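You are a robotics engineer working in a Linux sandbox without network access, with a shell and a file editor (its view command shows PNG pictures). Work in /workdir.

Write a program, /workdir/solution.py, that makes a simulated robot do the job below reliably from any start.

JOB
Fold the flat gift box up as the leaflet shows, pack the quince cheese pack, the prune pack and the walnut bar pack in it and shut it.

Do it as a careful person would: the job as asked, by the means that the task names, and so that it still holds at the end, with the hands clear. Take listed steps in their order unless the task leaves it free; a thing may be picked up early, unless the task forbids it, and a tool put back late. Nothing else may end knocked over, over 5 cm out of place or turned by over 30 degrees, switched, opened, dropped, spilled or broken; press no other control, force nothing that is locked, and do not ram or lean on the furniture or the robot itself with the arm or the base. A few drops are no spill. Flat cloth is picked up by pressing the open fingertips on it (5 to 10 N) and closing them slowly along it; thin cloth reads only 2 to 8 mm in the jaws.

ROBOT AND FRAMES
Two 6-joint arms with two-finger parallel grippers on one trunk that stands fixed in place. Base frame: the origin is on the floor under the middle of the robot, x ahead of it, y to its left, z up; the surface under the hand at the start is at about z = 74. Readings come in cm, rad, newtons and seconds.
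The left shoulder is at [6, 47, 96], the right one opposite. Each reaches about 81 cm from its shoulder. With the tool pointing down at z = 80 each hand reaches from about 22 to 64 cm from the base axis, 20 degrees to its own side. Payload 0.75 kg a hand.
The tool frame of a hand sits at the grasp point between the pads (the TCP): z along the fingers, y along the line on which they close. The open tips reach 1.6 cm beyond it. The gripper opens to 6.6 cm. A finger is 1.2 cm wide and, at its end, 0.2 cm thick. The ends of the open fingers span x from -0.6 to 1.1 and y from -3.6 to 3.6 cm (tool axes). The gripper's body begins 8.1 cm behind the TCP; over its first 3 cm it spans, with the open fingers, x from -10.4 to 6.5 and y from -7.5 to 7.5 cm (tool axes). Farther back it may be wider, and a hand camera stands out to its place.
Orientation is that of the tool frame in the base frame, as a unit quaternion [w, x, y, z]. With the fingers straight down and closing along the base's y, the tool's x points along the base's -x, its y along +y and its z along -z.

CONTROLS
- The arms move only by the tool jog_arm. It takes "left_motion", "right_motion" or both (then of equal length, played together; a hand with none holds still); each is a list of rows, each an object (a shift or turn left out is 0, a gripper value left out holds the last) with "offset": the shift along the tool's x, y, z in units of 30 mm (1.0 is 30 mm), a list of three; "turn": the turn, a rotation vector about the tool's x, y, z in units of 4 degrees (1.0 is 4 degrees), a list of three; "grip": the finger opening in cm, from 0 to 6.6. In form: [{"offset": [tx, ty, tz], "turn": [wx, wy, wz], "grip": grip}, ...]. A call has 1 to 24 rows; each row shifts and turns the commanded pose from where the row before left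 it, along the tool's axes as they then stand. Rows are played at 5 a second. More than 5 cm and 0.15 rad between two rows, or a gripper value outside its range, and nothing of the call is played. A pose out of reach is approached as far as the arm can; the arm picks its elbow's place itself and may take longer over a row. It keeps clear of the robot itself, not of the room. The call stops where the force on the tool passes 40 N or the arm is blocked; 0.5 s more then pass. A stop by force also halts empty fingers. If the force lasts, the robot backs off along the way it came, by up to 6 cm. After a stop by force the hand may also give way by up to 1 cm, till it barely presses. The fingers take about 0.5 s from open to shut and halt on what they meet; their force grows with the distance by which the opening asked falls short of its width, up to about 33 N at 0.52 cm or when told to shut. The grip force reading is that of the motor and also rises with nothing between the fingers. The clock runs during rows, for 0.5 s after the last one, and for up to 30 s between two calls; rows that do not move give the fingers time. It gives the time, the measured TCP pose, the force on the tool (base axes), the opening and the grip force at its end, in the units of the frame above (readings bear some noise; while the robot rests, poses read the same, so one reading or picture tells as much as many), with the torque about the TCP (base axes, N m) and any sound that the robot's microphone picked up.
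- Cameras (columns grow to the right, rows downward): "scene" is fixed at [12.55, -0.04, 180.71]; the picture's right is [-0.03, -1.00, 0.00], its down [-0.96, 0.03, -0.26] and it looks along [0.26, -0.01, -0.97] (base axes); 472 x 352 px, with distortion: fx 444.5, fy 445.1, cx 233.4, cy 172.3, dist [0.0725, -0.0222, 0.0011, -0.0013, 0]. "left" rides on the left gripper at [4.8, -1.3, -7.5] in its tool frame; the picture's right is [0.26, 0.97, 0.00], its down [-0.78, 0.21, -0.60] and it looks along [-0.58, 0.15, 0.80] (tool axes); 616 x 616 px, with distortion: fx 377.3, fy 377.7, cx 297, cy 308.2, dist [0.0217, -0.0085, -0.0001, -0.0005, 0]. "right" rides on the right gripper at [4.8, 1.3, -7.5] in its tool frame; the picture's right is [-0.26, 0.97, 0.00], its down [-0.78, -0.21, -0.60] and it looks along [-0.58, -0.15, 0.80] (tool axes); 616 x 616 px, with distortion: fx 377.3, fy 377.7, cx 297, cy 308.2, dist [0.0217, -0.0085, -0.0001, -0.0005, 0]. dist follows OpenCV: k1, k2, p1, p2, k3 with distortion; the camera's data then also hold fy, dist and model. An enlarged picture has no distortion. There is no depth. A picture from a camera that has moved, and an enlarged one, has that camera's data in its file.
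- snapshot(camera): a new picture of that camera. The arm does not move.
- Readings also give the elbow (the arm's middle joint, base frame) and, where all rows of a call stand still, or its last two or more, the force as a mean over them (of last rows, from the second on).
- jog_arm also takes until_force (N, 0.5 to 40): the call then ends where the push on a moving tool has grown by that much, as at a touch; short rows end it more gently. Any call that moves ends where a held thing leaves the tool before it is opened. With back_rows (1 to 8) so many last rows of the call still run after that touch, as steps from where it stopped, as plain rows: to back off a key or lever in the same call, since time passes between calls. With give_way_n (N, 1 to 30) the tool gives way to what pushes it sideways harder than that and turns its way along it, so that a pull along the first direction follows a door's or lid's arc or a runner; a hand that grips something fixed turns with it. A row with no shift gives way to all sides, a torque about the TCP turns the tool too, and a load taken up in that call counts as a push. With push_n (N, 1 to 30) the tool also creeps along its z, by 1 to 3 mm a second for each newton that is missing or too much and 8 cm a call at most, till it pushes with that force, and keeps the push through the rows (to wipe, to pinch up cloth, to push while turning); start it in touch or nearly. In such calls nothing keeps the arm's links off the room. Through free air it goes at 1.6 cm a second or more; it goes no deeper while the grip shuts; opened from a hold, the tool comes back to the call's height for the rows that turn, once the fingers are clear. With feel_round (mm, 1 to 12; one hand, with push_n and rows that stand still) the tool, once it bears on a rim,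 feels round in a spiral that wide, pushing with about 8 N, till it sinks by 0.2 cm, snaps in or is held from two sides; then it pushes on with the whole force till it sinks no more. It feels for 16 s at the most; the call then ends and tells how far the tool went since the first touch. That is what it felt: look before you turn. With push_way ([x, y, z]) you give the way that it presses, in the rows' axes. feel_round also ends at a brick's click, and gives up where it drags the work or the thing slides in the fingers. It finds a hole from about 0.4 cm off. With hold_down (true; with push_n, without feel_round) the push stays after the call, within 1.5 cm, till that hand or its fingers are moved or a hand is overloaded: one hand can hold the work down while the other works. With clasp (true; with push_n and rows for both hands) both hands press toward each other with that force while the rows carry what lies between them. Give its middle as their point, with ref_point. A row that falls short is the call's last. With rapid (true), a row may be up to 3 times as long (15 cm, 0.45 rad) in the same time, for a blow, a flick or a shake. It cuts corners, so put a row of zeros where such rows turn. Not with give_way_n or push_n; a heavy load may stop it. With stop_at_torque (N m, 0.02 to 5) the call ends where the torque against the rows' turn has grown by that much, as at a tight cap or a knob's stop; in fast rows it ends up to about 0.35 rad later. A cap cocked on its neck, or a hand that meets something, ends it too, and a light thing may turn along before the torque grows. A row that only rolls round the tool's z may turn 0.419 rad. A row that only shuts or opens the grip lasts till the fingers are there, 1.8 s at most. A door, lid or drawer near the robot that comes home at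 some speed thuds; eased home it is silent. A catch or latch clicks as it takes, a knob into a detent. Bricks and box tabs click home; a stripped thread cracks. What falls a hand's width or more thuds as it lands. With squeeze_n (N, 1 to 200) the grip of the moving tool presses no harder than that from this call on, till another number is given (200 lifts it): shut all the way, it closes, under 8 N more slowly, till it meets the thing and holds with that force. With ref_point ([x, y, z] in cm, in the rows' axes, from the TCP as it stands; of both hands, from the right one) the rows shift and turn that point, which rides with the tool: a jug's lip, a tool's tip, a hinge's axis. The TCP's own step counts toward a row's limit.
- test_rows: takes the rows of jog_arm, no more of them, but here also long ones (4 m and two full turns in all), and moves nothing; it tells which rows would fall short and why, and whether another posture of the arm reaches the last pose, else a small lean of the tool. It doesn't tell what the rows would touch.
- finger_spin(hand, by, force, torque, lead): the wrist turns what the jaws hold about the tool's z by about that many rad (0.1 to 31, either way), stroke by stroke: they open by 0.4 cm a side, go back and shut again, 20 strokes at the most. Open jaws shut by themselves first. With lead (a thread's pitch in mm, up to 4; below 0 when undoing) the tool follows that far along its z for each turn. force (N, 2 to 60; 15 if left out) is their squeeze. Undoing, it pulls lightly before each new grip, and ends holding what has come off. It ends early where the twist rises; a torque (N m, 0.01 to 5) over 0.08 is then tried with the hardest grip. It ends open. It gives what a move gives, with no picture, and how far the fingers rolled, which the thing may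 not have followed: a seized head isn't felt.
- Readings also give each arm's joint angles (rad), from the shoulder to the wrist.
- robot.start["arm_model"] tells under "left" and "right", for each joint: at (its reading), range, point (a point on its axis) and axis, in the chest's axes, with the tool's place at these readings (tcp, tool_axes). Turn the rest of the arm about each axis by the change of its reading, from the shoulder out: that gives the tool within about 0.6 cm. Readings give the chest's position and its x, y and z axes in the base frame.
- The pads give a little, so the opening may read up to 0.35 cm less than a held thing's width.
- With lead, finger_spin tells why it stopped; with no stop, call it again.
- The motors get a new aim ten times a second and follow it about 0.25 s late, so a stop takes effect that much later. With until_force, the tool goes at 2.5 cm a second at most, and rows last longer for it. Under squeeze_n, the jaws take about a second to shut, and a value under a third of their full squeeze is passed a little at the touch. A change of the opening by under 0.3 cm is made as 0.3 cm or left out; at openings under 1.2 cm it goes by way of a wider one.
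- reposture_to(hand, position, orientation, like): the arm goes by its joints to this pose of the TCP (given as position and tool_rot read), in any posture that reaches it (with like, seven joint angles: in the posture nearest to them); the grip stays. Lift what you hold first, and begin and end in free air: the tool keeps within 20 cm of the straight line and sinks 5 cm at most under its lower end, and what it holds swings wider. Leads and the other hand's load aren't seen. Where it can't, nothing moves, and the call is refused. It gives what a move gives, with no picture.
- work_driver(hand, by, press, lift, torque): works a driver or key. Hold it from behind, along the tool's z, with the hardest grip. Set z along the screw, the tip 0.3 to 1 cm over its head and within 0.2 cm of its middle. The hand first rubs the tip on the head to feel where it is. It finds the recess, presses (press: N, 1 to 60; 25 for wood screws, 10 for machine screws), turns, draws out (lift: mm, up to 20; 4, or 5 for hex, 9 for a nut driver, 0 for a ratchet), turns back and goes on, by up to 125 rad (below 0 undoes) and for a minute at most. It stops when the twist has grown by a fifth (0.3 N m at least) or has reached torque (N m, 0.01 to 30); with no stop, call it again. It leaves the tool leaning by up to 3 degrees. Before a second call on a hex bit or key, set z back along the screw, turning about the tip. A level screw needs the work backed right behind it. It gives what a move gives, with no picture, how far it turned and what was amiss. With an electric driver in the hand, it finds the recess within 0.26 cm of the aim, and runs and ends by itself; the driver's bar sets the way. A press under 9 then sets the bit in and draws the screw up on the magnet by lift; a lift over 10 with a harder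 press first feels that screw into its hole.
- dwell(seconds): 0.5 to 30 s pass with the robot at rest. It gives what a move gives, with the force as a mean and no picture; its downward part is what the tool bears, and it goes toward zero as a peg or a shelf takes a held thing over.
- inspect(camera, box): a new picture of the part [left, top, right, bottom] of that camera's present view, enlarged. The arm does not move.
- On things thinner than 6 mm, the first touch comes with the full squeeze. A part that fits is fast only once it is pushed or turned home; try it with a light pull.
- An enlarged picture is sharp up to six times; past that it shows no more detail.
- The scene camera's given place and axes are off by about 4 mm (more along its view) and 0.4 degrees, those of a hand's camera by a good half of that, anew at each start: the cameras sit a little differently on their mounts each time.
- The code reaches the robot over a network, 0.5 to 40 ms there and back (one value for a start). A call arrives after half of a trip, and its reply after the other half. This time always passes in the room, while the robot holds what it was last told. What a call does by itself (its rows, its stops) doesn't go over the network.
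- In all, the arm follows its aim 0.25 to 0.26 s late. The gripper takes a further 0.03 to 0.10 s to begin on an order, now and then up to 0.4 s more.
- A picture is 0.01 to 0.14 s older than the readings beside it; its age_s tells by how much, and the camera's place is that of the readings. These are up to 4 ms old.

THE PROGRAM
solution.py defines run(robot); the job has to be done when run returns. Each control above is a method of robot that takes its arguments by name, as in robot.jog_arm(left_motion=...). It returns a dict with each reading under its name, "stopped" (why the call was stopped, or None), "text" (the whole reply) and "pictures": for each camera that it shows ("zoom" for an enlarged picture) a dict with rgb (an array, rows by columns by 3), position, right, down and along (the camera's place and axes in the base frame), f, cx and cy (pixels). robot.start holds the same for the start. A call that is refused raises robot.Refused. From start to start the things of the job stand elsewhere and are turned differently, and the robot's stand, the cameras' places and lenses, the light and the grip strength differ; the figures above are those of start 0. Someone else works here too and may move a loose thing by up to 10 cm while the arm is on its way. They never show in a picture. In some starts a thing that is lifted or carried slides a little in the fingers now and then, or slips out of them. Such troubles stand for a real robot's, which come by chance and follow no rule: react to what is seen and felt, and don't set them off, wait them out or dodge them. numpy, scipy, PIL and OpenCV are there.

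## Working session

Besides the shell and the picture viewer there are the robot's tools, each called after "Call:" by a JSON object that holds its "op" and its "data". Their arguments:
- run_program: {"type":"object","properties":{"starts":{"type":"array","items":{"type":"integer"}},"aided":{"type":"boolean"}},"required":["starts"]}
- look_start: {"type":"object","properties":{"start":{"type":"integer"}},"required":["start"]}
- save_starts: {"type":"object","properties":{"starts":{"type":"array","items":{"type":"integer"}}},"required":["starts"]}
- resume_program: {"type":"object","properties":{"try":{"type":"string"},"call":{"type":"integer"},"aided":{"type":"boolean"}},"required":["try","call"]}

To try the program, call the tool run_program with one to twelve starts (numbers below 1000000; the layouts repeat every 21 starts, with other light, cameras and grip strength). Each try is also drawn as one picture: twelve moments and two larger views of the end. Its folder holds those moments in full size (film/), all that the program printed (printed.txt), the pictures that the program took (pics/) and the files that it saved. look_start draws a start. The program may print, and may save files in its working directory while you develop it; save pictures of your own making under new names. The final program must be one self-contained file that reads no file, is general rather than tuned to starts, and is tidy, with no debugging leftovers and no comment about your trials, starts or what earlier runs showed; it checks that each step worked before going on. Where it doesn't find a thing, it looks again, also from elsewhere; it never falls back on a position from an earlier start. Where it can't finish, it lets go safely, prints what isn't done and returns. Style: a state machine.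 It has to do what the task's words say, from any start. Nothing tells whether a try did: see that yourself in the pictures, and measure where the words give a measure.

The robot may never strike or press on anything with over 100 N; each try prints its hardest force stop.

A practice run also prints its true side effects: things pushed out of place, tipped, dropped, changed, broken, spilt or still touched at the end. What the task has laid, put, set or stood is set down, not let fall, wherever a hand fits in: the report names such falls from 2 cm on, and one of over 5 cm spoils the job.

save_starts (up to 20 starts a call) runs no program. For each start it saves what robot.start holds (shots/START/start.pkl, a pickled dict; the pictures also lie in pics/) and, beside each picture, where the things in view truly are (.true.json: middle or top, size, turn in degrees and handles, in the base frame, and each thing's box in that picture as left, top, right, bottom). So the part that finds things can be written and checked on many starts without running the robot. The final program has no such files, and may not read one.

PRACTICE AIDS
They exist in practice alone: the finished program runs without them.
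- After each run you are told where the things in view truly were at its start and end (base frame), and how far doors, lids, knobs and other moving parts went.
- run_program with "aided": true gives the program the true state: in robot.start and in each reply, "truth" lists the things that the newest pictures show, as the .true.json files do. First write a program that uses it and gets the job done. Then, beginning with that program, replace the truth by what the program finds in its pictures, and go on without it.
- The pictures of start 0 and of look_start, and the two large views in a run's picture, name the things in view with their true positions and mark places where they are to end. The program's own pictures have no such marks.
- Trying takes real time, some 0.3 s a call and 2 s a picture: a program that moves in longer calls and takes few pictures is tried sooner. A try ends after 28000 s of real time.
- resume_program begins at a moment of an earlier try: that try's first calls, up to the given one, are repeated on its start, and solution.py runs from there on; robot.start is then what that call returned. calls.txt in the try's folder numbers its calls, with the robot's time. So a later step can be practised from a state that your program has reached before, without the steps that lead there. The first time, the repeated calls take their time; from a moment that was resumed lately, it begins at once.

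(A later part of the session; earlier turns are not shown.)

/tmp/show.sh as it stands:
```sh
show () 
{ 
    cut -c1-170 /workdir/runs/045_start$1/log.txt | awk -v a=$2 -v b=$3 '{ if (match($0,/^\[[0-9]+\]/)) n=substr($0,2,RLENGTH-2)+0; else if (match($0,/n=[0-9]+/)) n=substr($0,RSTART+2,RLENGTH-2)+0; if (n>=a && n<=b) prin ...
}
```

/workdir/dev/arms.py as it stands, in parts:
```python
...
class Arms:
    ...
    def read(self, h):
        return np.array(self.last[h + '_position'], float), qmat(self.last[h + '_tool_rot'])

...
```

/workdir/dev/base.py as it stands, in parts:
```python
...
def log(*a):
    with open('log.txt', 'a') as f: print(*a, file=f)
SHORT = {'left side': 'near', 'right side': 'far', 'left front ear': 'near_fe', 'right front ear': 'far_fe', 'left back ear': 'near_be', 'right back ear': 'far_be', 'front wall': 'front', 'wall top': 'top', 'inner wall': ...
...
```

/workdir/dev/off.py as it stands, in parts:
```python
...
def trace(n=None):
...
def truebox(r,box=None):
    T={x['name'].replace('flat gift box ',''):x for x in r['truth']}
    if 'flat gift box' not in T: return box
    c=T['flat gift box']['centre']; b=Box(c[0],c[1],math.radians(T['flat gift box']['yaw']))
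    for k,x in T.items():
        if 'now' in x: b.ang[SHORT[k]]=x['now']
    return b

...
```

```bash
cd /workdir/runs; for s in 9 16 3 5 13 19 20; do echo "#### $s"; awk '/== back_up/{p=1} /== wings_in/{p=0} p' 045_start$s/log.txt | cut -c1-190 | grep -v "^==" ; done; grep stray 045*/log.txt
```

```text
#### 9
   choose left 1.3 (15, -1) 
[340] look r 0.62 64 d=[-0.1,0.0,0.1] WRONG {top: 83/70, inner: 95/108}  
[344] clamp r:[0.0,-9.0,1.5] e=[0.0,-0.2,-0.3] F=[6,8,0] g=0.81 inner=110 box=39.6,1.9,6
[345] tipped r:[-0.2,-9.6,1.5] e=[-0.2,-0.1,-0.4] F=[8,9,-3] g=0.84 back=-2 box=39.5,1.1,6 tilt 19
[347] look l* 0.68 107 d=[-0.9,1.7,0.0] WRONG {top: 83/70, inner: 95/110} lid=-1 
[349] shut l:[0.0,31.0,13.3] e=[0.0,-0.1,-0.1] F=[-3,-2,6] g=0.18  
[350] level l:[-0.0,29.5,13.4] e=[-0.0,0.2,0.0] F=[-1,3,-8] g=0.18 r:[0.6,-9.9,1.5] e=[-0.2,-0.3,-0.3] F=[-7,-12,5] g=0.84 inner=108 lid=15 top=72 box=39.4,1.7,6 tilt 1
[351] flap l:[0.3,7.9,24.2] e=[0.3,0.4,0.0] F=[-5,10,-3] g=0.18 near=89 lid=48 flap=-4 far=89 box=39.4,1.7,6
[357] look s 0.73 368 d=[-0.2,0.1,0.7] WRONG {top: 83/70, inner: 95/108, back: 36/19, lid: 1/21} back=19 near_be=84 near?=88 lid=21 flap=-2 far_be=84 top=70 box=39.4,1.9,6
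#### 16
   choose left 1.3 (15, -1) 
[323] look r 0.61 61 d=[-0.6,0.0,0.0] WRONG {top: 84/88, inner: 96/91}  
[327] clamp r:[-0.0,-8.8,1.9] e=[-0.0,0.1,0.2] F=[2,6,6] g=0.83 front=90 inner=92 top=89 box=40.0,2.7,6
[328] tipped r:[0.0,-9.5,2.0] e=[0.0,0.0,0.2] F=[7,9,-4] g=0.83 back=-2 box=40.1,2.2,6 tilt 19
[331] look l* 0.69 121 d=[-0.7,0.5,-1.0] WRONG {top: 84/88, inner: 96/92} lid=-1 top=88 box=40.0,2.2,7 tilt 20
[333] shut l:[0.2,30.7,13.5] e=[0.2,-0.5,0.3] F=[-4,0,1] g=0.18 flap=-2 box=40.0,2.1,7 tilt 20
[334] level l:[0.2,29.4,13.7] e=[0.2,-0.0,0.4] F=[0,3,-8] g=0.18 r:[0.3,-8.8,2.3] e=[0.1,0.1,0.5] F=[-8,-11,2] g=0.83 lid=14 flap=-3 top=89 box=40.1,2.8,7 tilt 2
[335] flap l:[0.4,8.2,24.5] e=[0.4,0.7,0.3] F=[-8,14,-8] g=0.18 inner=91 lid=70 flap=-10 box=40.1,3.1,7 tilt 9
[341] look s 0.67 342 d=[-0.7,0.2,-0.3] WRONG {back: 33/13, lid: -0/24} back=13 inner?=96 near_be=84 lid=24 flap=0 far_be=83 top=83 box=40.1,2.9,7
#### 3
   choose left 1.3 (15, -1) 
[358] look r* 0.50 54 d=[-0.2,-0.4,-0.4] WRONG {top: 84/70, inner: 95/108}  
[362] clamp r:[0.2,-8.8,1.9] e=[0.2,0.0,0.1] F=[-3,-5,6] g=0.82 back=-1 inner=109 top=71 box=39.3,2.9,6
[363] tipped r:[0.0,-9.4,2.0] e=[0.0,0.1,0.1] F=[8,9,-6] g=0.82 back=-2 box=39.3,2.3,6 tilt 20
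[365] look l* 0.35 62 d=[-0.2,0.1,-0.4] WRONG {top: 84/71, inner: 95/109} lid=-1 
[367] shut l:[0.1,30.5,14.6] e=[0.1,-0.3,0.3] F=[-5,0,3] g=0.2 lid=0 flap=-1 box=39.4,2.2,6 tilt 20
[368] level l:[0.2,29.3,13.9] e=[0.2,-0.1,0.6] F=[2,4,-1] g=0.2 r:[0.3,-9.0,2.3] e=[0.3,-0.1,0.5] F=[-7,-12,2] g=0.82 inner=107 lid=13 flap=-3 top=74 box=39.5,2.8,6 tilt 3
[369] flap l:[0.1,7.7,25.1] e=[0.1,0.2,0.8] F=[-6,11,-4] g=0.2 inner=106 lid=11 flap=-2 far=89 box=39.4,3.0,6 tilt 3
[375] look s 0.88 448 d=[-0.2,-0.4,-0.5] WRONG {top: 83/74, inner: 95/105} back=32 inner=105 near_be=84 lid=-1 flap=-1 far_be=84 box=39.4,3.1,6
#### 5
   choose left 1.3 (15, -1) 
[291] look r 0.65 65 d=[-0.2,-0.5,-0.7] WRONG {top: 83/70, inner: 95/108}  
[295] clamp r:[-0.0,-9.1,1.6] e=[-0.0,-0.3,-0.2] F=[-1,-1,6] g=0.81 inner=110 top=71 box=35.2,4.5,3
[296] tipped r:[-0.1,-9.6,1.9] e=[-0.1,-0.1,0.1] F=[5,8,-6] g=0.81 back=-2 top=70 box=35.1,4.0,3 tilt 20
[298] look l* 0.38 69 d=[-0.2,0.1,-0.2] WRONG {top: 83/70, inner: 95/110} lid=-1 box=35.2,4.0,2 tilt 20
[300] shut l:[0.3,30.8,13.3] e=[0.3,-0.4,0.1] F=[-1,1,-1] g=0.18 flap=-1 
[301] level l:[0.3,29.3,13.7] e=[0.3,-0.1,0.4] F=[7,5,-6] g=0.18 r:[0.3,-9.0,2.2] e=[0.3,-0.2,0.4] F=[-6,-10,3] g=0.81 inner=108 lid=13 flap=-3 top=72 box=35.5,4.6,3 tilt 2
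[302] flap l:[0.1,7.6,24.8] e=[0.1,0.0,0.6] F=[-6,10,-4] g=0.18 lid=11 flap=-2 box=35.2,4.8,3 tilt 2
[308] look s* 0.37 179 d=[-0.0,0.6,1.2] WRONG {near_fe: 90/85, front: 90/52, top: 83/53, inner: 95/62, back: 41/33} back=33 front=52 inner=62 near_be=84 near_fe=85 lid=-1 flap=-1 far_fe?=88 
   find [34.5, 2.5, -0.0] 0.79
[310] look s* 0.51 242 d=[-0.2,-0.5,0.0] WRONG {near_fe: 90/85, front: 90/52, top: 83/53, inner: 95/62}  
#### 13
   choose left 1.3 (15, -1) 
[396] look r* 0.43 46 d=[0.6,-0.2,0.3] WRONG {top: 83/90, inner: 95/89}  
[400] clamp r:[0.2,-8.8,1.7] e=[0.2,0.0,-0.1] F=[4,6,5] g=0.83 front=90 inner=91 box=34.6,3.8,2
[401] tipped r:[-0.1,-9.5,1.7] e=[-0.1,-0.1,-0.2] F=[6,10,-5] g=0.83 back=-2 box=34.5,3.1,3 tilt 19
[403] look l* 0.56 100 d=[1.0,0.4,0.3] WRONG {top: 83/90, inner: 95/91} lid=-1 box=34.5,3.0,2 tilt 19
[405] shut l:[-0.0,31.2,12.6] e=[-0.0,-0.1,-0.2] F=[-4,-2,5] g=0.18 lid=-2 
[406] level l:[-0.1,29.5,13.2] e=[-0.1,0.1,-0.1] F=[6,4,-6] g=0.18 r:[-0.4,-8.9,1.7] e=[-0.1,-0.2,-0.1] F=[-6,-11,4] g=0.83 inner=90 lid=14 flap=-1 box=34.4,3.6,2 tilt 1
[407] flap l:[-0.1,7.5,24.2] e=[-0.1,0.0,-0.1] F=[-6,10,-4] g=0.18 flap=-2 box=34.5,3.6,2
[413] look s 0.81 389 d=[0.6,-0.1,0.1] WRONG {top: 83/89, inner: 95/90} back=34 front=89 near_be=84 lid=2 flap=1 far_be=85 top=89 box=34.4,3.7,2
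#### 19
   choose left 1.3 (15, -1) 
[330] look r 0.64 65 d=[-0.2,0.3,-0.1] WRONG {top: 83/70, inner: 95/108}  
[334] clamp r:[0.1,-8.8,1.9] e=[0.1,0.0,0.1] F=[-3,-4,7] g=0.83 back=-1 inner=106 near=89 top=74 box=35.8,3.5,3 tilt 1
[335] tipped r:[0.0,-9.4,2.0] e=[0.0,0.1,0.1] F=[6,9,-6] g=0.83 back=-2 inner=107 box=35.7,3.0,3 tilt 20
[338] look l* 0.58 95 d=[-0.2,0.7,-0.1] WRONG {top: 83/74, inner: 95/107} lid=-1 box=35.7,2.9,3 tilt 20
[340] shut l:[0.0,30.7,13.3] e=[0.0,-0.4,-0.1] F=[0,2,-1] g=0.18 flap=-1 
[341] level l:[0.2,29.2,13.6] e=[0.2,-0.2,0.4] F=[6,4,-6] g=0.18 r:[0.2,-9.0,2.3] e=[0.1,-0.1,0.5] F=[-6,-11,3] g=0.83 inner=104 lid=13 flap=-2 top=76 box=35.8,3.4,3 tilt 3
[342] flap l:[0.1,7.7,24.8] e=[0.1,0.2,0.6] F=[-6,10,-5] g=0.18 lid=11 far=89 box=35.6,3.5,3 tilt 3
[348] look s 0.90 447 d=[-0.2,0.4,0.5] WRONG {top: 83/75, inner: 95/104} back=32 near_be=84 lid=-1 flap=-1 top=75 box=35.7,3.6,2
#### 20
   choose left 1.3 (15, -1) 
[290] look r 0.62 66 d=[-0.1,-0.3,-0.0] WRONG {top: 83/70, inner: 95/108}  
[294] clamp r:[0.2,-9.0,1.9] e=[0.2,-0.1,0.1] F=[-5,-7,5] g=0.83 back=-1 inner=104 far=89 top=76 box=39.2,2.6,8 tilt 1
[295] tipped r:[0.0,-9.6,1.9] e=[0.0,-0.1,0.1] F=[8,10,-7] g=0.83 back=-2 box=39.1,1.9,9 tilt 20
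[297] look l* 0.50 89 d=[0.0,0.2,-1.5] WRONG {top: 83/76, inner: 95/104} lid=-1 
[299] shut l:[0.2,30.9,13.7] e=[0.2,-0.2,0.2] F=[0,2,0] g=0.18 flap=-2 box=39.1,1.8,9 tilt 20
[300] level l:[0.2,29.5,13.8] e=[0.2,0.1,0.5] F=[-2,4,-7] g=0.18 r:[0.5,-8.9,2.4] e=[0.3,-0.3,0.6] F=[-8,-12,3] g=0.83 inner=103 lid=14 flap=-3 top=78 box=39.3,2.5,9 tilt 2
[301] flap l:[0.1,7.9,25.1] e=[0.1,0.4,0.9] F=[-6,10,-4] g=0.18 lid=11 flap=-2 box=39.0,2.7,9 tilt 3
[307] look s 0.84 437 d=[0.0,-0.3,-0.9] WRONG {top: 83/76, inner: 95/103} back=33 near_be=84 lid=-1 top?=76 box=39.1,2.7,9
045_start13/log.txt:   stray [np.float64(0.0), np.float64(0.0)]
045_start19/log.txt:   stray [np.float64(0.0), np.float64(1.75)]
045_start20/log.txt:   stray [np.float64(0.0), np.float64(27.0)]
045_start20/log.txt:   stray [np.float64(0.0), np.float64(31.5)]
045_start20/log.txt:   stray [np.float64(0.0), np.float64(32.25)]
045_start20/log.txt:   stray [np.float64(0.0), np.float64(44.75)]
045_start3/log.txt:   stray [np.float64(0.0), np.float64(1.0)]
045_start9/log.txt:   stray [np.float64(28.0), np.float64(0.0)]
045_start9/log.txt:   stray [np.float64(25.25), np.float64(0.25)]
045_start9/log.txt:   stray [np.float64(26.0), np.float64(0.0)]
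045_start9/log.txt:   stray [np.float64(23.25), np.float64(0.5)]
```

```bash
cd /workdir/runs; . /tmp/show.sh; show 9 412 572 | grep -v "pack \|grasp\|down r" | cut -c1-210
```

```text
[412] look s 0.86 476 d=[-0.2,0.1,0.3] WRONG {inner: 95/100, back: 19/12, lid: 12/20} back=12 inner=100 lid=20 flap=69 top=79 
== wings_upright n=412 t=954 real=1765
   choose left 1.3 (24, 15, 1) [-2.0, 15.0, 0.4, 0.2, 0.4, -0.9]
[414] look r* 0.21 16 d=[-0.2,0.1,0.3] WRONG {inner: 95/100, back: 19/12, lid: 12/20}  
[415] look s 0.88 322 d=[-0.2,0.1,0.3] WRONG {inner: 95/100, back: 18/12, lid: 12/20}  
[418] look l 0.71 133 d=[-0.2,0.0,0.2] WRONG {inner: 95/100, back: 0/6} back=6 lid=0 flap=68 box=37.0,-4.3,-5 tilt 6
[421] over l:[5.0,23.7,1.8] e=[-0.0,0.3,-0.1] F=[11,-6,-1] g=3.66 far_wing=157 
[422] held l:[4.9,23.7,1.8] e=[-0.2,0.3,-0.1] F=[8,-2,-1] g=3.63  
[427] look s 0.86 431 d=[-0.2,0.1,0.4] WRONG {inner: 95/100, back: 12/7, lid: -1/5} back=7 lid=5 far_wing=94 box=37.0,-4.4,-5
== wings_upright n=427 t=999 real=1830
   choose left 1.3 (26, 5, 1) [-2.0, 15.0, 0.4, 0.2, 0.4, -0.9]
[429] look r* 0.48 42 d=[-0.2,0.1,0.4] WRONG {inner: 95/100, back: 12/7, lid: -1/5}  
[432] look l* 0.59 21 d=[-0.4,0.1,0.6] WRONG {inner: 95/100, back: -0/8} back=8 lid=0 box=37.1,-4.4,-5 tilt 8
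[435] over l:[-5.6,25.8,1.4] e=[-0.5,-0.1,-0.4] F=[-10,4,7] g=3.66 near_wing=156 
[436] held l:[-5.2,25.7,1.4] e=[-0.1,-0.1,-0.4] F=[-8,3,5] g=3.63 near_wing=157 
[441] look s 0.85 463 d=[-0.3,0.1,0.6] WRONG {inner: 95/100, back: 12/8, lid: -0/5} near_wing=94 lid=5 box=37.1,-4.5,-5
== wings_upright n=441 t=1042 real=1891
== lid_up n=441 t=1042 real=1891
   choose left 1.3 (0, -1) 
[443] look r* 0.73 74 d=[-0.2,-0.0,0.2] WRONG {inner: 96/100, back: 12/8, lid: -0/5}  
  SOUND 447 click, click
[447] clamp r:[-0.0,-8.9,1.7] e=[-0.0,-0.1,-0.1] F=[-6,-8,3] g=0.84 top=80 box=37.1,-4.7,-5
[450] under l:[-0.3,27.9,10.7] e=[-0.3,-0.1,-0.3] F=[6,0,-7] g=0.0  box=37.0,-5.0,-5 tilt 11
[452] stood l:[0.0,0.2,17.7] e=[0.0,0.2,0.2] F=[-10,15,3] g=0.0 lid=44 flap=67 box=37.3,-4.8,-6
[458] look s 0.78 455 d=[-0.2,0.1,0.5] WRONG {inner: 96/99, flap: 71/66} back=38 inner=99 near_be=85 lid=18 flap=66 far_be?=85 box=37.3,-4.7,-6
[469] look r* 0.62 27 d=[0.2,0.3,1.0] WRONG {inner: 96/99, flap: 71/66}  
[486] look r* 0.56 12 d=[-0.4,0.3,0.6] WRONG {inner: 96/99, flap: 71/66}  
[502] look r* 0.29 18 d=[-0.1,-0.1,0.9] WRONG {inner: 96/99, flap: 71/66}  
== shut_lid n=507 t=1155 real=2080
[510] look s* 0.56 323 d=[-0.0,1.0,0.4] WRONG {inner: 96/99, back: 40/36, flap: 71/66} back=36 near=89 box=36.8,-5.6,-6
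   choose left 1.3 (1,) 
[512] look l* 0.48 81 d=[-0.0,0.1,0.0] WRONG {inner: 96/99, back: 39/36, flap: 71/66}  
[513] upright l:[-0.0,3.3,16.5] e=[-0.0,0.1,0.0] F=[-8,11,0] g=3.99 back=84 near_be=89 lid=36 far_be=89 
[514] lower l:[-0.0,0.5,8.9] e=[-0.0,-0.2,-0.0] F=[-7,12,2] g=3.99 back=90 near_be=90 lid=68 far_be=90 box=36.9,-5.5,-6
[516] look r* 0.45 66 d=[-0.4,0.2,0.2] WRONG {far_be: 84/90, near_be: 83/90, inner: 96/99, back: 87/90, flap: 71/66} lid=69 
[519] astride l:[0.2,0.3,8.7] e=[-0.1,-0.2,-0.1] F=[-6,9,3] g=3.99 r:[-0.1,-6.0,11.4] e=[-0.1,0.1,-0.2] F=[2,1,-3] g=3.0 lid=70 flap=72 
[523] behind l:[-0.1,10.2,4.1] e=[-0.1,0.1,0.1] F=[-6,8,2] g=6.57 r:[-0.0,-6.0,11.5] e=[-0.0,0.1,-0.1] F=[1,0,-3] g=3.0  
[525] tucked l:[-0.0,10.1,4.1] e=[-0.0,0.1,0.1] F=[-6,7,2] g=6.57 r:[0.0,-4.8,10.4] e=[0.0,-0.1,-0.1] F=[-6,-7,2] g=3.03 back=86 near_be=89 near_wing=93 lid=76 flap=84 fa
[526] entering l:[-0.0,10.1,4.0] e=[-0.0,0.1,0.1] F=[-5,7,2] g=6.57 r:[0.1,-4.8,9.2] e=[0.1,0.2,0.5] F=[-1,-3,13] g=3.12 lid=79 flap=86 box=37.0,-4.8,-6
[527] lowered l:[0.1,10.2,4.0] e=[0.1,0.2,0.1] F=[-5,8,2] g=6.57 r:[0.2,-4.7,9.1] e=[0.2,0.7,1.8] F=[-5,-8,24] g=3.21 inner=97 far_wing=93 top=82 box=37.1,-4.7,-6
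[528] pivoted l:[0.1,10.3,4.0] e=[0.1,0.3,0.0] F=[-4,5,3] g=6.57 r:[0.5,-4.1,9.0] e=[0.5,1.2,2.3] F=[-7,-8,24] g=5.07 front=89 inner=96 lid=80 top=83 
  STOP 529 stopped in row 3 (right hand): F 54 N 
[536] look s 0.82 432 d=[-0.2,0.1,0.1] WRONG {far_be: 84/89, near_be: 83/86, top: 82/89, inner: 96/90} back=47 inner=90 near_be=86 lid=45 flap=69 top=89 box=37.1,-4.6,-6
== shut_lid n=536 t=1208 real=2169
[537] look s 0.83 438 d=[-0.2,0.1,0.1] WRONG {far_be: 84/89, near_be: 83/86, top: 82/89, inner: 96/90}  
   choose left 1.3 (1,) 
[539] look l* 0.59 137 d=[-0.2,0.1,0.1] WRONG {near_be: 83/86, top: 82/89, inner: 96/90} far_be=86 
[540] upright l:[-0.1,3.1,16.5] e=[-0.1,-0.0,-0.0] F=[-8,10,0] g=3.96 back=68 near_be=88 lid=57 far_be=88 
[543] lower l:[0.7,0.8,9.6] e=[0.7,0.2,0.7] F=[4,2,16] g=3.96 back=71 near_be=95 near_wing=92 flap=68 far_be=96 far_wing=92 box=37.3,-11.2,-5
[545] look r* 0.11 19 d=[-0.4,6.8,-0.9] WRONG {far_be: 84/96, near_be: 83/95, top: 82/89, inner: 96/90, back: 88/73, lid: 68/57, far_wing: 96/92, flap: 71/84} back=73 fla
[548] astride l:[0.4,1.1,8.6] e=[0.4,0.5,-0.3] F=[3,3,12] g=3.99 r:[0.2,-6.2,12.1] e=[0.2,-0.2,0.0] F=[-7,-12,4] g=3.0 near_be=94 flap=150 far_be=94 
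[552] behind l:[-0.2,10.1,3.9] e=[-0.2,0.1,-0.1] F=[-7,7,3] g=6.6 r:[-0.3,-5.6,12.1] e=[-0.3,0.4,0.0] F=[-4,-5,2] g=3.06 back=49 near_be=86 lid=47 flap=82 far_be=86 box=3
[555] tucked l:[-0.2,10.1,3.9] e=[-0.2,0.0,-0.1] F=[-6,6,2] g=6.6 r:[-0.0,-4.8,10.1] e=[-0.0,-0.1,-0.3] F=[4,2,-2] g=3.06  
[556] entering l:[-0.1,10.0,3.9] e=[-0.1,0.0,-0.1] F=[-5,6,3] g=6.6 r:[0.0,-5.0,8.6] e=[0.0,0.1,-0.1] F=[1,1,4] g=3.06  
[557] lowered l:[-0.2,10.0,3.9] e=[-0.2,0.0,-0.1] F=[-5,6,2] g=6.6 r:[-0.0,-5.3,7.2] e=[-0.0,0.1,-0.2] F=[2,2,5] g=3.06  
[558] pivoted l:[-0.1,10.0,3.9] e=[-0.1,-0.0,-0.1] F=[-4,3,2] g=6.6 r:[-0.2,-5.5,6.2] e=[-0.2,-0.2,-0.5] F=[-7,-8,1] g=5.04  
[559] pressed l:[-0.1,10.0,3.9] e=[-0.1,-0.0,-0.1] F=[-4,5,1] g=6.6 r:[-0.5,-6.0,4.3] e=[-0.5,-0.6,-1.1] F=[1,2,4] g=5.04  
[561] off l:[0.1,12.0,9.9] e=[0.1,0.2,-0.1] F=[0,0,-6] g=6.6 r:[0.1,-5.4,11.6] e=[0.1,0.0,-0.1] F=[1,0,-6] g=5.04  
[564] look s* 0.43 175 d=[0.2,3.3,-0.6] WRONG {top: 82/89, inner: 96/90, back: 88/49, lid: 91/47, flap: 88/82}  
   find [37.0, -11.5, -0.03] 0.55
[566] look s 0.64 261 d=[-0.2,0.2,0.8] WRONG {top: 82/89, inner: 96/90, back: 89/49, lid: 91/47, flap: 88/82}  
[570] look s+r* 0.59 439 d=[-0.2,0.1,0.7] WRONG {top: 82/89, inner: 96/90, back: 89/49, lid: 91/47, flap: 88/82}  
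   stray [np.float64(28.0), np.float64(0.0)]
SETBACK shut_lid 570 the lid does not lie flush
```

```bash
cd /workdir/runs; . /tmp/show.sh; for s in 3 13 19 20; do echo "### $s"; awk '/== lid_up/{p=1} /== pack/{p=0} /== shut_lid/{p=1} /SETBACK/{if(p)exit} p' 045_start$s/log.txt | cut -c1-200 | grep -v "^==\|choose" | sed 's/F=\[[^]]*\] //g'; done
```

```text
### 3
[473] look r* 0.47 52 d=[-0.1,-0.4,-0.2] WRONG {top: 83/80, inner: 95/100}  
[477] clamp r:[0.1,-8.7,2.1] e=[0.1,0.1,0.3] g=0.82 inner=101 far_be=83 box=38.4,-3.8,-2
[480] under l:[0.0,27.5,12.3] e=[0.0,-0.2,0.6] g=0.0  box=38.3,-4.1,-2 tilt 11
[482] stood l:[-0.0,0.1,18.7] e=[-0.0,0.1,1.1] g=0.0 inner=100 lid=34 box=38.4,-3.9,-2
[488] look s 0.86 499 d=[-0.1,-0.4,0.5] WRONG {far_be: 82/85, top: 83/80, inner: 95/99} back=43 inner=99 near_be=85 lid=16 far_be?=85 box=38.6,-3.8,-3
[554] look s* 0.71 413 d=[-0.1,-0.2,0.4] WRONG {far_be: 82/85, inner: 95/99} back=41 box=38.4,-4.5,-4
[556] look l 0.66 122 d=[-0.1,-0.2,0.3] WRONG {far_be: 82/85, inner: 95/99}  
[557] upright l:[-0.1,3.2,16.4] e=[-0.1,0.1,-0.1] g=3.98 back=90 near_be=90 lid=28 far_be=90 
[559] lower l:[-0.1,0.5,8.8] e=[-0.1,-0.2,-0.1] g=3.98 lid=68 box=38.4,-4.4,-4
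[561] look r 0.69 98 d=[-0.0,-0.1,-0.3] WRONG {far_be: 82/90, near_be: 82/90, inner: 95/99}  
[562] astride l:[-0.2,0.4,8.7] e=[-0.2,-0.1,-0.1] g=3.98 r:[-0.1,-6.2,12.0] e=[-0.1,-0.0,-0.0] g=3.0 flap=70 
[564] behind l:[-0.1,10.0,4.0] e=[-0.1,-0.0,-0.0] g=6.59 r:[0.0,-6.0,12.0] e=[0.0,0.1,-0.0] g=2.96 lid=69 
[567] tucked l:[-0.1,10.0,3.9] e=[-0.1,-0.0,-0.1] g=6.59 r:[0.0,-4.7,10.3] e=[0.0,0.0,-0.1] g=3.0 back=86 near_be=89 lid=76 flap=98 far_be=89 box=38.4,-3.9,-4
[568] entering l:[-0.0,10.0,3.9] e=[-0.0,-0.0,-0.1] g=6.59 r:[0.0,-5.0,8.8] e=[0.0,0.1,0.1] g=3.04 lid=81 flap=96 box=38.5,-3.9,-4
[569] lowered l:[-0.0,10.0,3.9] e=[-0.0,-0.0,-0.1] g=6.59 r:[0.1,-5.3,7.4] e=[0.1,0.1,0.1] g=3.0 back=87 lid=86 flap=91 
[570] pivoted l:[-0.0,10.0,3.9] e=[-0.0,-0.1,-0.1] g=6.59 r:[-0.3,-5.2,6.5] e=[-0.3,0.1,-0.2] g=4.99 near_be=90 lid=88 flap=90 far_be=90 box=38.1,-5.4,-4
[571] pressed l:[-0.0,10.0,3.9] e=[-0.0,-0.1,-0.1] g=6.59 r:[-0.3,-5.2,5.9] e=[-0.3,0.1,0.5] g=4.95 lid=91 flap=89 
[573] off l:[0.0,12.0,9.9] e=[0.0,0.2,-0.1] g=6.59 r:[-0.3,-5.4,11.5] e=[-0.3,-0.0,-0.1] g=4.95 far_be=89 
[576] look s 0.76 369 d=[-0.0,-0.2,-0.4] WRONG {inner: 96/99, near_wing: 92/89}  
[580] look s+r 0.83 712 d=[0.0,-0.3,-0.4] WRONG {inner: 96/99, near_wing: 92/89}  
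   stray [np.float64(0.0), np.float64(1.0)]
END back?=87 front=90 inner=99 near_be=90 near_fe=90 near_wing=89 near=89 lid=91 flap=89 far_be?=89 far_fe?=90 far_wing?=92 far?=89 top=80 real=2296
### 13
[505] look r* 0.45 48 d=[0.6,-0.2,0.2] WRONG {top: 83/87, inner: 96/92, near_wing: 91/94}  
[509] clamp r:[-0.1,-8.6,1.7] e=[-0.1,0.2,-0.1] g=0.83 back=14 front=90 inner=93 box=36.8,-3.3,-5
[512] under l:[-0.2,28.0,11.0] e=[-0.2,0.1,-0.2] g=0.0  box=36.8,-3.9,-5 tilt 11
[514] stood l:[0.3,0.5,17.8] e=[0.3,0.5,0.2] g=0.0 lid=34 box=37.1,-3.8,-6
[520] look s 0.79 478 d=[0.6,-0.2,0.7] WRONG {top: 83/86, inner: 96/93, near_wing: 91/94} back=43 front=89 near_be=86 lid=16 far_be?=86 top=86 box=37.2,-3.7,-6
[573] look s 0.62 376 d=[0.7,0.1,0.1] WRONG {top: 83/86, inner: 96/93, back: 45/41, near_wing: 91/94} back=41 box=37.2,-4.1,-6
[575] look l 0.65 120 d=[0.7,0.1,-0.0] WRONG {top: 83/86, inner: 96/93, back: 45/41, near_wing: 91/94}  
[576] upright l:[-0.0,3.4,16.4] e=[-0.0,0.2,-0.1] g=4.0 back=90 near_be=90 lid=27 far_be=90 
[578] lower l:[-0.2,0.7,8.9] e=[-0.2,0.0,-0.0] g=4.0 lid=67 
[580] look r 0.61 87 d=[0.6,-0.2,-0.6] WRONG {far_be: 84/90, near_be: 83/90, top: 83/86, inner: 96/93, near_wing: 91/94}  
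[583] astride l:[-0.1,1.0,8.8] e=[-0.1,0.0,-0.1] g=3.99 r:[-0.1,-6.0,12.0] e=[-0.1,0.0,-0.2] g=3.0 lid=68 
[585] behind l:[-0.1,10.2,4.0] e=[-0.1,0.1,-0.0] g=6.58 r:[-0.0,-6.0,12.1] e=[-0.0,0.0,-0.1] g=3.0 lid=67 flap=70 
[588] tucked l:[-0.0,10.2,4.0] e=[-0.0,0.1,-0.0] g=6.58 r:[0.1,-4.7,10.4] e=[0.1,-0.0,-0.0] g=3.02 back=86 near_be=89 lid=75 flap=95 far_be=89 box=37.3,-3.8,-6
[589] entering l:[-0.0,10.2,4.0] e=[-0.0,0.1,-0.0] g=6.58 r:[0.1,-4.9,8.8] e=[0.1,0.1,0.1] g=3.04 lid=80 box=37.3,-3.7,-6
[590] lowered l:[-0.0,10.2,4.0] e=[-0.0,0.1,-0.0] g=6.58 r:[0.1,-5.2,7.6] e=[0.1,0.2,0.2] g=3.02 back=87 lid=84 flap=92 
[591] pivoted l:[-0.0,10.1,4.0] e=[-0.0,0.1,-0.0] g=6.58 r:[-0.1,-5.3,6.4] e=[-0.1,-0.0,-0.2] g=4.97 lid=88 flap=90 box=37.1,-4.8,-7
[592] pressed l:[-0.0,10.1,4.0] e=[-0.0,0.1,-0.0] g=6.58 r:[-0.2,-5.6,4.7] e=[-0.2,-0.2,-0.6] g=4.97 back=89 front=90 near_be=92 near=90 lid=93 flap=87 far_be=92 
[594] off l:[0.1,12.1,9.7] e=[0.1,0.3,-0.3] g=6.58 r:[0.1,-5.3,11.7] e=[0.1,0.0,0.0] g=4.97 back=88 front=89 near_be=89 lid=94 flap=86 far_be=89 
[597] look s 0.74 377 d=[0.7,-0.2,0.3] WRONG {top: 83/86, inner: 96/93, lid: 89/94} far?=90 
[601] look s+r 0.71 614 d=[0.7,-0.2,0.3] WRONG {top: 83/86, inner: 96/93, lid: 90/94}  
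   stray [np.float64(0.0), np.float64(0.0)]
END back?=88 front=89 inner=93 near_be=89 near_fe?=90 near_wing=94 near=90 lid=94 flap=86 far_be?=89 far_fe?=90 far_wing?=94 far?=90 top=86 real=2215
### 19
[448] look r 0.64 70 d=[-0.3,0.4,0.2] WRONG {inner: 96/99}  
[452] clamp r:[0.1,-8.8,1.9] e=[0.1,0.0,0.1] g=0.83 inner=100 far_be=83 box=39.0,-4.8,-3
[456] under l:[0.1,27.3,12.4] e=[0.1,-0.4,0.5] g=0.0  box=39.0,-5.1,-3 tilt 12
  SOUND 457 click, click
[458] stood l:[0.2,-0.0,18.8] e=[0.2,-0.0,1.2] g=0.0 lid=34 flap=67 box=39.1,-4.9,-3
[465] look s 0.84 434 d=[-0.3,0.3,0.1] WRONG {inner: 96/99} back=42 inner=99 near_be=85 lid=16 far_be?=85 box=39.0,-4.7,-3
[523] look s* 0.68 345 d=[-0.3,0.4,0.4]  back=41 box=38.7,-5.2,-5
[526] look l 0.66 130 d=[-0.3,0.4,0.4]   
[529] upright l:[-0.1,3.0,17.4] e=[-0.1,-0.2,0.9] g=4.0 back=90 near_be=90 lid=27 far_be=90 
[532] lower l:[0.1,0.6,9.0] e=[0.1,-0.1,0.1] g=4.0 lid=67 box=38.7,-5.1,-5
[534] look r 0.66 102 d=[-0.3,0.3,0.3] WRONG {far_be: 83/90, near_be: 84/90}  
[537] astride l:[0.1,0.8,8.8] e=[0.1,0.2,-0.1] g=4.0 r:[-0.0,-6.0,12.5] e=[-0.0,0.0,0.1] g=2.99  
[541] behind l:[-0.1,10.0,4.1] e=[-0.1,0.0,0.1] g=6.6 r:[0.0,-6.0,12.5] e=[0.0,0.1,0.2] g=2.99 flap=68 
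[543] tucked l:[-0.0,10.0,4.1] e=[-0.0,0.0,0.1] g=6.6 r:[0.1,-4.7,10.4] e=[0.1,0.0,-0.0] g=3.04 back=86 near_be=89 lid=75 flap=97 box=38.8,-4.7,-5
[544] entering l:[0.0,10.0,4.1] e=[0.0,0.0,0.1] g=6.6 r:[0.2,-4.9,8.9] e=[0.2,0.1,0.2] g=3.04 lid=80 flap=99 
[545] lowered l:[0.0,10.0,4.1] e=[0.0,-0.0,0.1] g=6.6 r:[0.2,-5.2,7.7] e=[0.2,0.2,0.4] g=3.06 back=87 lid=84 flap=95 
[546] pivoted l:[0.0,10.0,4.1] e=[0.0,-0.0,0.1] g=6.6 r:[-0.1,-5.1,7.3] e=[-0.1,0.2,0.7] g=5.06 lid=86 flap=91 box=38.7,-4.9,-5
[547] pressed l:[0.0,10.0,4.1] e=[0.0,-0.0,0.1] g=6.6 r:[-0.3,-5.3,5.5] e=[-0.3,0.1,0.1] g=5.06 back=88 near_be=90 lid=92 flap=88 
[549] off l:[0.0,11.9,10.2] e=[0.0,0.0,0.2] g=6.6 r:[-0.0,-5.2,12.5] e=[-0.0,0.2,0.9] g=5.04 lid=93 flap=87 
[552] look s 0.80 384 d=[-0.3,0.3,-0.0]   
[556] look s+r 0.78 669 d=[-0.3,0.3,0.0]   
   stray [np.float64(0.0), np.float64(1.75)]
END back=88 front=90 inner=99 near_be=90 near_fe=90 near_wing=91 near=89 lid=93 flap=87 far_be?=90 far_fe?=90 far_wing?=94 far?=89 top=80 real=2042
### 20
[407] look r 0.63 68 d=[-0.1,-0.2,-0.4]   
[411] clamp r:[-0.1,-9.0,1.8] e=[-0.1,-0.1,0.0] g=0.83 inner=100 top=81 
[414] under l:[0.3,27.5,12.4] e=[0.3,-0.1,0.6] g=0.0  box=38.8,-5.2,-2 tilt 12
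[416] stood l:[0.2,0.0,18.7] e=[0.2,0.0,1.1] g=0.0 lid=34 box=39.0,-4.9,-2
[422] look s 0.78 480 d=[-0.1,-0.3,-0.6]  back=42 inner=99 near_be=85 lid=16 far_be?=85 top=80 box=39.1,-4.7,-2
[480] look s 0.75 460 d=[0.0,-0.0,0.2]  back=41 lid=15 box=39.0,-5.2,-3
[482] look l 0.72 131 d=[0.0,-0.1,0.2]   
[485] upright l:[0.1,3.2,17.5] e=[0.1,0.1,1.0] g=3.98 back=90 near_be=90 lid=26 far_be=90 
[488] lower l:[-0.1,0.4,9.3] e=[-0.1,-0.3,0.4] g=3.98 lid=65 flap=67 box=39.0,-5.1,-3
[490] look r 0.68 108 d=[0.3,-0.2,0.1] WRONG {far_be: 85/90, near_be: 84/90}  
[493] astride l:[-0.3,0.5,9.1] e=[-0.1,-0.2,0.3] g=3.98 r:[0.0,-5.9,12.3] e=[0.0,0.1,0.2] g=2.99 back=89 lid=68 flap=71 
[497] behind l:[-0.2,10.2,4.0] e=[-0.2,0.1,-0.0] g=6.6 r:[-0.1,-6.0,12.2] e=[-0.1,0.1,0.1] g=2.99  
[500] tucked l:[-0.2,10.2,4.0] e=[-0.2,0.1,-0.0] g=6.6 r:[0.1,-4.7,10.5] e=[0.1,0.0,0.0] g=3.01 back=86 near_be=89 lid=75 flap=97 far_be=89 far_wing=91 box=39.1,-4.7,-2
[501] entering l:[-0.2,10.2,3.9] e=[-0.2,0.1,-0.1] g=6.6 r:[0.1,-5.0,8.9] e=[0.1,0.1,0.2] g=3.04 lid=80 box=39.1,-4.7,-3
[502] lowered l:[-0.2,10.1,3.9] e=[-0.2,0.1,-0.1] g=6.6 r:[0.1,-5.3,7.5] e=[0.1,0.2,0.1] g=3.06 back=87 near_wing=89 lid=85 flap=92 
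[503] pivoted l:[-0.1,10.1,3.9] e=[-0.1,0.1,-0.1] g=6.6 r:[0.1,-5.2,7.2] e=[0.1,0.1,0.6] g=5.01 lid=86 flap=91 box=39.0,-5.3,-3
[504] pressed l:[-0.1,10.1,3.9] e=[-0.1,0.1,-0.1] g=6.6 r:[-0.1,-5.5,5.3] e=[-0.1,-0.1,-0.1] g=5.01 back=88 near_be=90 lid=92 flap=87 far_be=90 
[506] off l:[0.1,11.7,10.0] e=[0.1,-0.1,0.1] g=6.6 r:[0.1,-5.1,12.5] e=[0.1,0.3,0.9] g=4.99 lid=94 flap=86 far=90 
[509] look s 0.74 387 d=[0.0,-0.1,-0.7] WRONG {lid: 90/94} near?=90 
[513] look s+r 0.79 704 d=[-0.0,-0.1,-0.7] WRONG {lid: 90/94}  
   stray [np.float64(0.0), np.float64(27.0)]
```

```bash
cd /workdir/dev; cat > /tmp/q.py <<'E'
exec(open('/workdir/dev/off.py').read())
import re
for s in (9,16,3,5,13,19,20):
    T=trace(f'045_start{s}'); L=open(f'/workdir/runs/045_start{s}/log.txt').read()
    n=int(re.search(r'== back_up n=(\d+)',L)[1]); m=int(re.search(r'\[(\d+)\] level',L)[1])
    A={}
    for t in T[:m+4]:
        for x in t[2].get('truth') or []:
            k=x['name'].replace('flat gift box ','')
            if 'now' in x: A[SHORT[k]]=x['now']
        if t[0] in (n,m,m+1,m+2): print(s,t[0],{k:round(A[k],1) for k in ('far','near','far_be','near_be','back','lid')}, t[2].get('right_grasp_force'), t[2].get('right_wrist_torque'),t[2].get('right_force'),t[2].get('left_force'), [x['name'][14:] for x in t[2]['truth'] if 'back' in x['name']])
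E
python3 /tmp/q.py
```

```text
9 338 {'far': 89.5, 'near': 89.7, 'far_be': 83.4, 'near_be': 82.8, 'back': 0.1, 'lid': -0.1} 0.0 [-0.03, 0.07, -0.12] [5.5, 2.9, 0.7] [6.1, -3.3, 2.0] ['left back ear', 'back wall', 'right back ear']
9 350 {'far': 89.5, 'near': 89.7, 'far_be': 83.3, 'near_be': 82.8, 'back': -2.1, 'lid': 14.7} 26.9 [0.19, -0.1, 0.16] [-7.1, -11.5, 5.0] [-0.9, 3.3, -7.7] []
9 351 {'far': 88.7, 'near': 88.6, 'far_be': 83.3, 'near_be': 82.8, 'back': -2.1, 'lid': 48.5} 27.0 [0.07, -0.04, 0.08] [-5.2, -9.8, 5.0] [-5.4, 10.5, -3.3] []
9 352 {'far': 88.7, 'near': 88.6, 'far_be': 83.3, 'near_be': 82.8, 'back': -2.1, 'lid': 48.5} 26.8 [0.11, -0.05, 0.17] [-4.5, -7.3, 6.0] [-3.8, 10.6, -1.2] []
16 321 {'far': 89.1, 'near': 89.2, 'far_be': 80.0, 'near_be': 83.2, 'back': 0.0, 'lid': -0.0} 0.1 [0.04, -0.09, -0.08] [5.8, 2.7, 1.1] [-1.2, -1.3, -4.3] ['left back ear', 'back wall', 'right back ear']
16 334 {'far': 89.1, 'near': 89.2, 'far_be': 80.0, 'near_be': 83.1, 'back': -2.2, 'lid': 13.5} 31.6 [0.33, -0.08, 0.0] [-8.0, -11.0, 2.1] [0.3, 2.6, -7.6] []
16 335 {'far': 88.9, 'near': 89.2, 'far_be': 80.0, 'near_be': 83.1, 'back': -2.2, 'lid': 69.9} 32.5 [0.83, 0.19, 0.18] [-4.6, -7.3, 2.2] [-7.6, 14.4, -8.0] []
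16 336 {'far': 89.0, 'near': 89.1, 'far_be': 80.0, 'near_be': 83.1, 'back': -2.2, 'lid': 58.0} 32.3 [0.37, -0.04, -0.02] [-3.0, -5.9, 1.6] [-3.7, 9.0, -3.3] []
3 356 {'far': 89.9, 'near': 88.3, 'far_be': 83.3, 'near_be': 83.2, 'back': 0.1, 'lid': -0.2} 0.1 [-0.06, -0.11, -0.11] [5.6, 2.8, 1.6] [6.3, -3.2, 2.0] ['left back ear', 'back wall', 'right back ear']
3 368 {'far': 89.9, 'near': 88.5, 'far_be': 83.2, 'near_be': 83.1, 'back': -2.2, 'lid': 12.9} 31.4 [0.23, -0.04, 0.25] [-6.9, -12.4, 2.0] [1.5, 3.7, -1.3] []
3 369 {'far': 89.1, 'near': 88.5, 'far_be': 83.2, 'near_be': 83.1, 'back': -2.2, 'lid': 10.9} 31.3 [0.13, 0.06, 0.04] [-6.3, -9.7, 3.0] [-6.5, 10.6, -3.6] []
3 370 {'far': 89.1, 'near': 88.5, 'far_be': 83.2, 'near_be': 83.1, 'back': -2.2, 'lid': 9.0} 30.5 [0.07, 0.07, 0.07] [-3.5, -6.4, 2.1] [-5.0, 9.3, -3.2] []
5 289 {'far': 88.3, 'near': 88.3, 'far_be': 84.2, 'near_be': 83.4, 'back': 0.0, 'lid': -0.0} 0.0 [-0.05, 0.08, -0.09] [4.4, 1.3, 2.3] [5.9, -3.3, 2.9] ['left back ear', 'back wall', 'right back ear']
5 301 {'far': 88.4, 'near': 88.4, 'far_be': 84.0, 'near_be': 83.3, 'back': -2.2, 'lid': 13.2} 32.9 [0.23, -0.16, 0.12] [-6.1, -10.3, 2.6] [6.6, 4.6, -5.9] []
5 302 {'far': 88.4, 'near': 88.4, 'far_be': 84.0, 'near_be': 83.3, 'back': -2.2, 'lid': 10.7} 33.1 [0.03, 0.02, 0.06] [-2.0, -5.8, 0.8] [-5.8, 9.9, -4.4] []
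5 303 {'far': 88.5, 'near': 88.5, 'far_be': 84.0, 'near_be': 83.3, 'back': -2.2, 'lid': 8.7} 33.8 [0.22, -0.06, 0.07] [-3.3, -6.2, 1.0] [-4.3, 8.3, -3.1] []
13 394 {'far': 89.2, 'near': 89.2, 'far_be': 83.6, 'near_be': 83.1, 'back': 0.1, 'lid': -0.2} 0.1 [0.01, -0.07, -0.08] [5.7, 2.4, 2.0] [6.1, -2.8, 2.1] ['left back ear', 'back wall', 'right back ear']
13 406 {'far': 89.2, 'near': 89.2, 'far_be': 83.5, 'near_be': 83.0, 'back': -2.1, 'lid': 13.7} 33.3 [0.21, -0.04, -0.04] [-6.1, -10.8, 4.5] [5.5, 3.5, -5.6] []
13 407 {'far': 89.2, 'near': 89.2, 'far_be': 83.5, 'near_be': 83.0, 'back': -2.1, 'lid': 13.8} 32.9 [0.1, 0.17, 0.02] [-5.2, -10.5, 4.0] [-6.1, 10.4, -3.7] []
13 408 {'far': 89.2, 'near': 89.2, 'far_be': 83.5, 'near_be': 83.0, 'back': -2.1, 'lid': 11.8} 33.2 [0.13, 0.05, 0.01] [-4.6, -6.6, 4.9] [-4.6, 8.2, -1.3] []
19 328 {'far': 89.6, 'near': 89.5, 'far_be': 83.6, 'near_be': 83.3, 'back': 0.1, 'lid': -0.1} 0.0 [-0.03, 0.0, -0.1] [6.3, 2.3, 2.6] [-0.7, -0.3, -3.9] ['left back ear', 'right back ear', 'back wall']
19 341 {'far': 89.5, 'near': 88.8, 'far_be': 83.5, 'near_be': 83.2, 'back': -2.2, 'lid': 12.8} 32.8 [0.23, -0.13, 0.2] [-6.0, -10.8, 2.8] [5.8, 4.4, -6.1] []
19 342 {'far': 89.1, 'near': 88.6, 'far_be': 83.5, 'near_be': 83.2, 'back': -2.2, 'lid': 10.9} 33.0 [0.07, 0.03, 0.09] [-4.8, -8.4, 2.6] [-5.6, 10.0, -4.6] []
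19 343 {'far': 89.1, 'near': 88.6, 'far_be': 83.5, 'near_be': 83.2, 'back': -2.2, 'lid': 8.8} 32.8 [0.15, -0.1, 0.06] [-5.0, -8.3, 2.2] [-5.4, 9.5, -3.1] []
20 288 {'far': 89.6, 'near': 89.1, 'far_be': 84.0, 'near_be': 83.3, 'back': 0.0, 'lid': -0.0} 0.1 [-0.09, -0.1, -0.13] [3.9, 1.2, 2.0] [6.1, -3.6, 1.5] ['left back ear', 'back wall', 'right back ear']
20 300 {'far': 89.2, 'near': 88.8, 'far_be': 83.9, 'near_be': 83.2, 'back': -2.2, 'lid': 13.5} 32.7 [0.2, -0.23, 0.21] [-7.5, -12.4, 2.8] [-1.5, 3.6, -7.0] []
20 301 {'far': 89.0, 'near': 88.7, 'far_be': 83.9, 'near_be': 83.2, 'back': -2.2, 'lid': 10.9} 32.5 [0.09, -0.21, 0.07] [-6.2, -8.0, 2.3] [-5.7, 10.3, -4.2] []
20 302 {'far': 89.0, 'near': 88.7, 'far_be': 83.9, 'near_be': 83.2, 'back': -2.2, 'lid': 8.7} 32.9 [0.06, -0.1, 0.15] [-4.4, -6.7, 2.2] [-5.6, 9.0, -3.0] []
```

```bash
cd /workdir/runs; for s in 1 3 5 7 9 13 16 19 20; do echo "## $s"; grep -A1 "\] ear " 045_start$s/log.txt | grep -v "^--" | sed 's/ F=\[[^]]*\]//; s/ box=.*//; s/look s\*\? [0-9.]* [0-9]* d=\[[^]]*\]//' | paste - - | cut -c1-190; done
```

```text
## 1
[176] ear r:[-6.3,-6.2,3.3] e=[0.3,-0.2,0.1] g=0.16 near_fe=142 near=88	[183]   near_fe=84 near=86 
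[221] ear l:[-6.3,5.9,3.2] e=[0.3,-0.2,-0.0] g=0.2 near_be=141	[229]   near_be=83 flap=0
[251] ear r:[6.7,-6.7,3.2] e=[0.2,-0.7,0.0] g=0.2 far_fe=143	[258]  WRONG {near: 87/83} far_fe?=84 far?=85
[267] ear l:[6.1,5.7,3.0] e=[-0.5,-0.3,-0.1] g=0.16 far_be=140 far=88	[274]  WRONG {near: 87/83} far_be=83 far?=86
## 3
[199] ear r:[6.3,-5.7,3.2] e=[-0.3,0.3,0.0] g=0.2 far_fe=140 far=87 	[206]   far_fe?=83 far?=88
[215] ear l:[6.4,6.2,3.2] e=[-0.2,0.2,0.1] g=0.2 far_be=141 far=87	[222]   far_be=84 far?=88
[244] ear r:[-6.4,-6.3,3.1] e=[0.1,-0.3,-0.0] g=0.2 near_fe=142 near=88 	[252]   near_fe?=84 near=87
[287] ear l:[-6.5,5.8,3.2] e=[0.1,-0.2,0.0] g=0.2 near_be=141 near=86 far_be=83	[295]   near_be=83 near?=87 far?=87
## 5
[120] ear r:[-6.4,-6.3,3.1] e=[0.1,-0.3,-0.1] g=0.18 near_fe=142 near=89	[127]   near_fe=84 near=86 
[163] ear l:[-6.4,5.9,3.2] e=[0.1,-0.1,0.0] g=0.18 near_be=141	[171]   near_be=84 near?=86 
[206] ear r:[6.5,-6.3,3.2] e=[-0.1,-0.3,0.0] g=0.18 far_fe=142 far=87	[213]   far_fe?=84 far?=86 
[222] ear l:[6.4,6.2,3.3] e=[-0.1,0.2,0.1] g=0.18 far_be=142	[229]   far_be=84 far?=86 
## 7
[179] ear r:[-6.4,-6.3,3.2] e=[0.2,-0.3,0.0] g=0.22 near_fe=142 near=87 	[187]   near_fe?=84 near?=85
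[213] ear l:[-6.5,5.8,3.2] e=[0.1,-0.2,0.0] g=0.24 near_be=141 near=85 	[222]   near_be=84
[247] ear r:[6.6,-6.2,3.1] e=[0.0,-0.2,-0.0] g=0.22 far_fe=142	[255]  WRONG {near: 87/78} far_fe?=84 far?=85
[264] ear l:[6.3,6.0,3.1] e=[-0.2,-0.0,-0.1] g=0.22 far_be=140	[272]  WRONG {near: 86/78} far_be=84 far?=85 
## 9
[153] ear r:[6.3,-6.0,3.3] e=[-0.2,0.0,0.1] g=0.21 far_fe=141 far=88	[160]   far_fe?=84 far?=87
[169] ear l:[6.4,5.8,3.2] e=[-0.2,-0.2,0.1] g=0.18 far_be=142 far=87	[176]   near_be=-15 far_be=84 far_fe?=83
[198] ear r:[-6.3,-6.2,3.4] e=[0.2,-0.1,0.3] g=0.18 near_fe=142 near=87 	[206]   near_fe?=84
[254] ear l:[-6.4,5.6,3.3] e=[0.2,-0.4,0.1] g=0.21 near_be=141 near=86 	[262]   near_be=83 near?=87 far_be=83
## 13
[206] ear r:[-6.3,-6.1,3.3] e=[0.3,-0.1,0.1] g=0.2 near_fe=142 near=87	[213]   near_fe=84 near=86 
[248] ear l:[-6.4,5.9,3.3] e=[0.1,-0.1,0.1] g=0.2 near_be=142 near=86 far=86	[256]   near_be=83 near?=87 
[291] ear r:[6.8,-7.0,3.3] e=[0.3,-1.0,0.1] g=0.2 far_fe=143 far=87	[298]   far_fe?=84 
[307] ear l:[6.4,6.3,3.1] e=[-0.2,0.3,-0.0] g=0.18 far_be=141 far=87	[314]   far_be=84 
## 16
[165] ear r:[6.3,-6.0,2.8] e=[-0.3,0.0,-0.4] g=0.18 far_fe=141 far=88 	[172]   far_fe?=84 far?=84
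[180] ear l:[6.2,5.8,3.3] e=[-0.3,-0.2,0.1] g=0.18 far_be=140 far=87	[187]   far_be=83 far?=84
[209] ear r:[-6.5,-6.6,2.8] e=[0.1,-0.6,-0.3] g=0.21 near_fe=143 near=90 	[217]  WRONG {far_be: 83/80} near_fe=85 near=88 far_be=80
[252] ear l:[-6.4,5.9,3.0] e=[0.2,-0.1,-0.1] g=0.18 near_be=141	[259]  WRONG {far_be: 83/80} near_be=83
## 19
[175] ear r:[-6.6,-6.3,3.2] e=[0.0,-0.3,-0.0] g=0.18 near_fe=140 near=89	[182]   near_fe=83 near=87 
[217] ear l:[-6.5,5.8,3.0] e=[0.1,-0.2,-0.1] g=0.18 near_be=141 	[224]   near_be=84 near=87 
[246] ear r:[6.9,-6.7,3.3] e=[0.4,-0.7,0.2] g=0.18 far_fe=144	[253]  WRONG {near: 87/81} far_fe?=84 far=88
[262] ear l:[6.4,5.8,3.2] e=[-0.1,-0.2,0.1] g=0.18 far_be=141 far=88 	[269]  WRONG {near: 87/81} far_be=84 
## 20
[117] ear r:[6.7,-6.4,3.4] e=[0.1,-0.4,0.2] g=0.18 far_fe=143	[125]   far_fe?=85
[134] ear l:[6.4,6.2,3.1] e=[-0.1,0.1,-0.0] g=0.18 far_be=142 far=88 	[141]   far_be=84
[163] ear r:[-6.7,-6.3,3.3] e=[-0.1,-0.3,0.1] g=0.18 near_fe=142 near=90	[170]   near_fe?=85 near=87
[219] ear l:[-6.5,6.0,3.1] e=[0.1,-0.0,-0.1] g=0.18 near_be=141 near=87 	[227]   near_be=83
```

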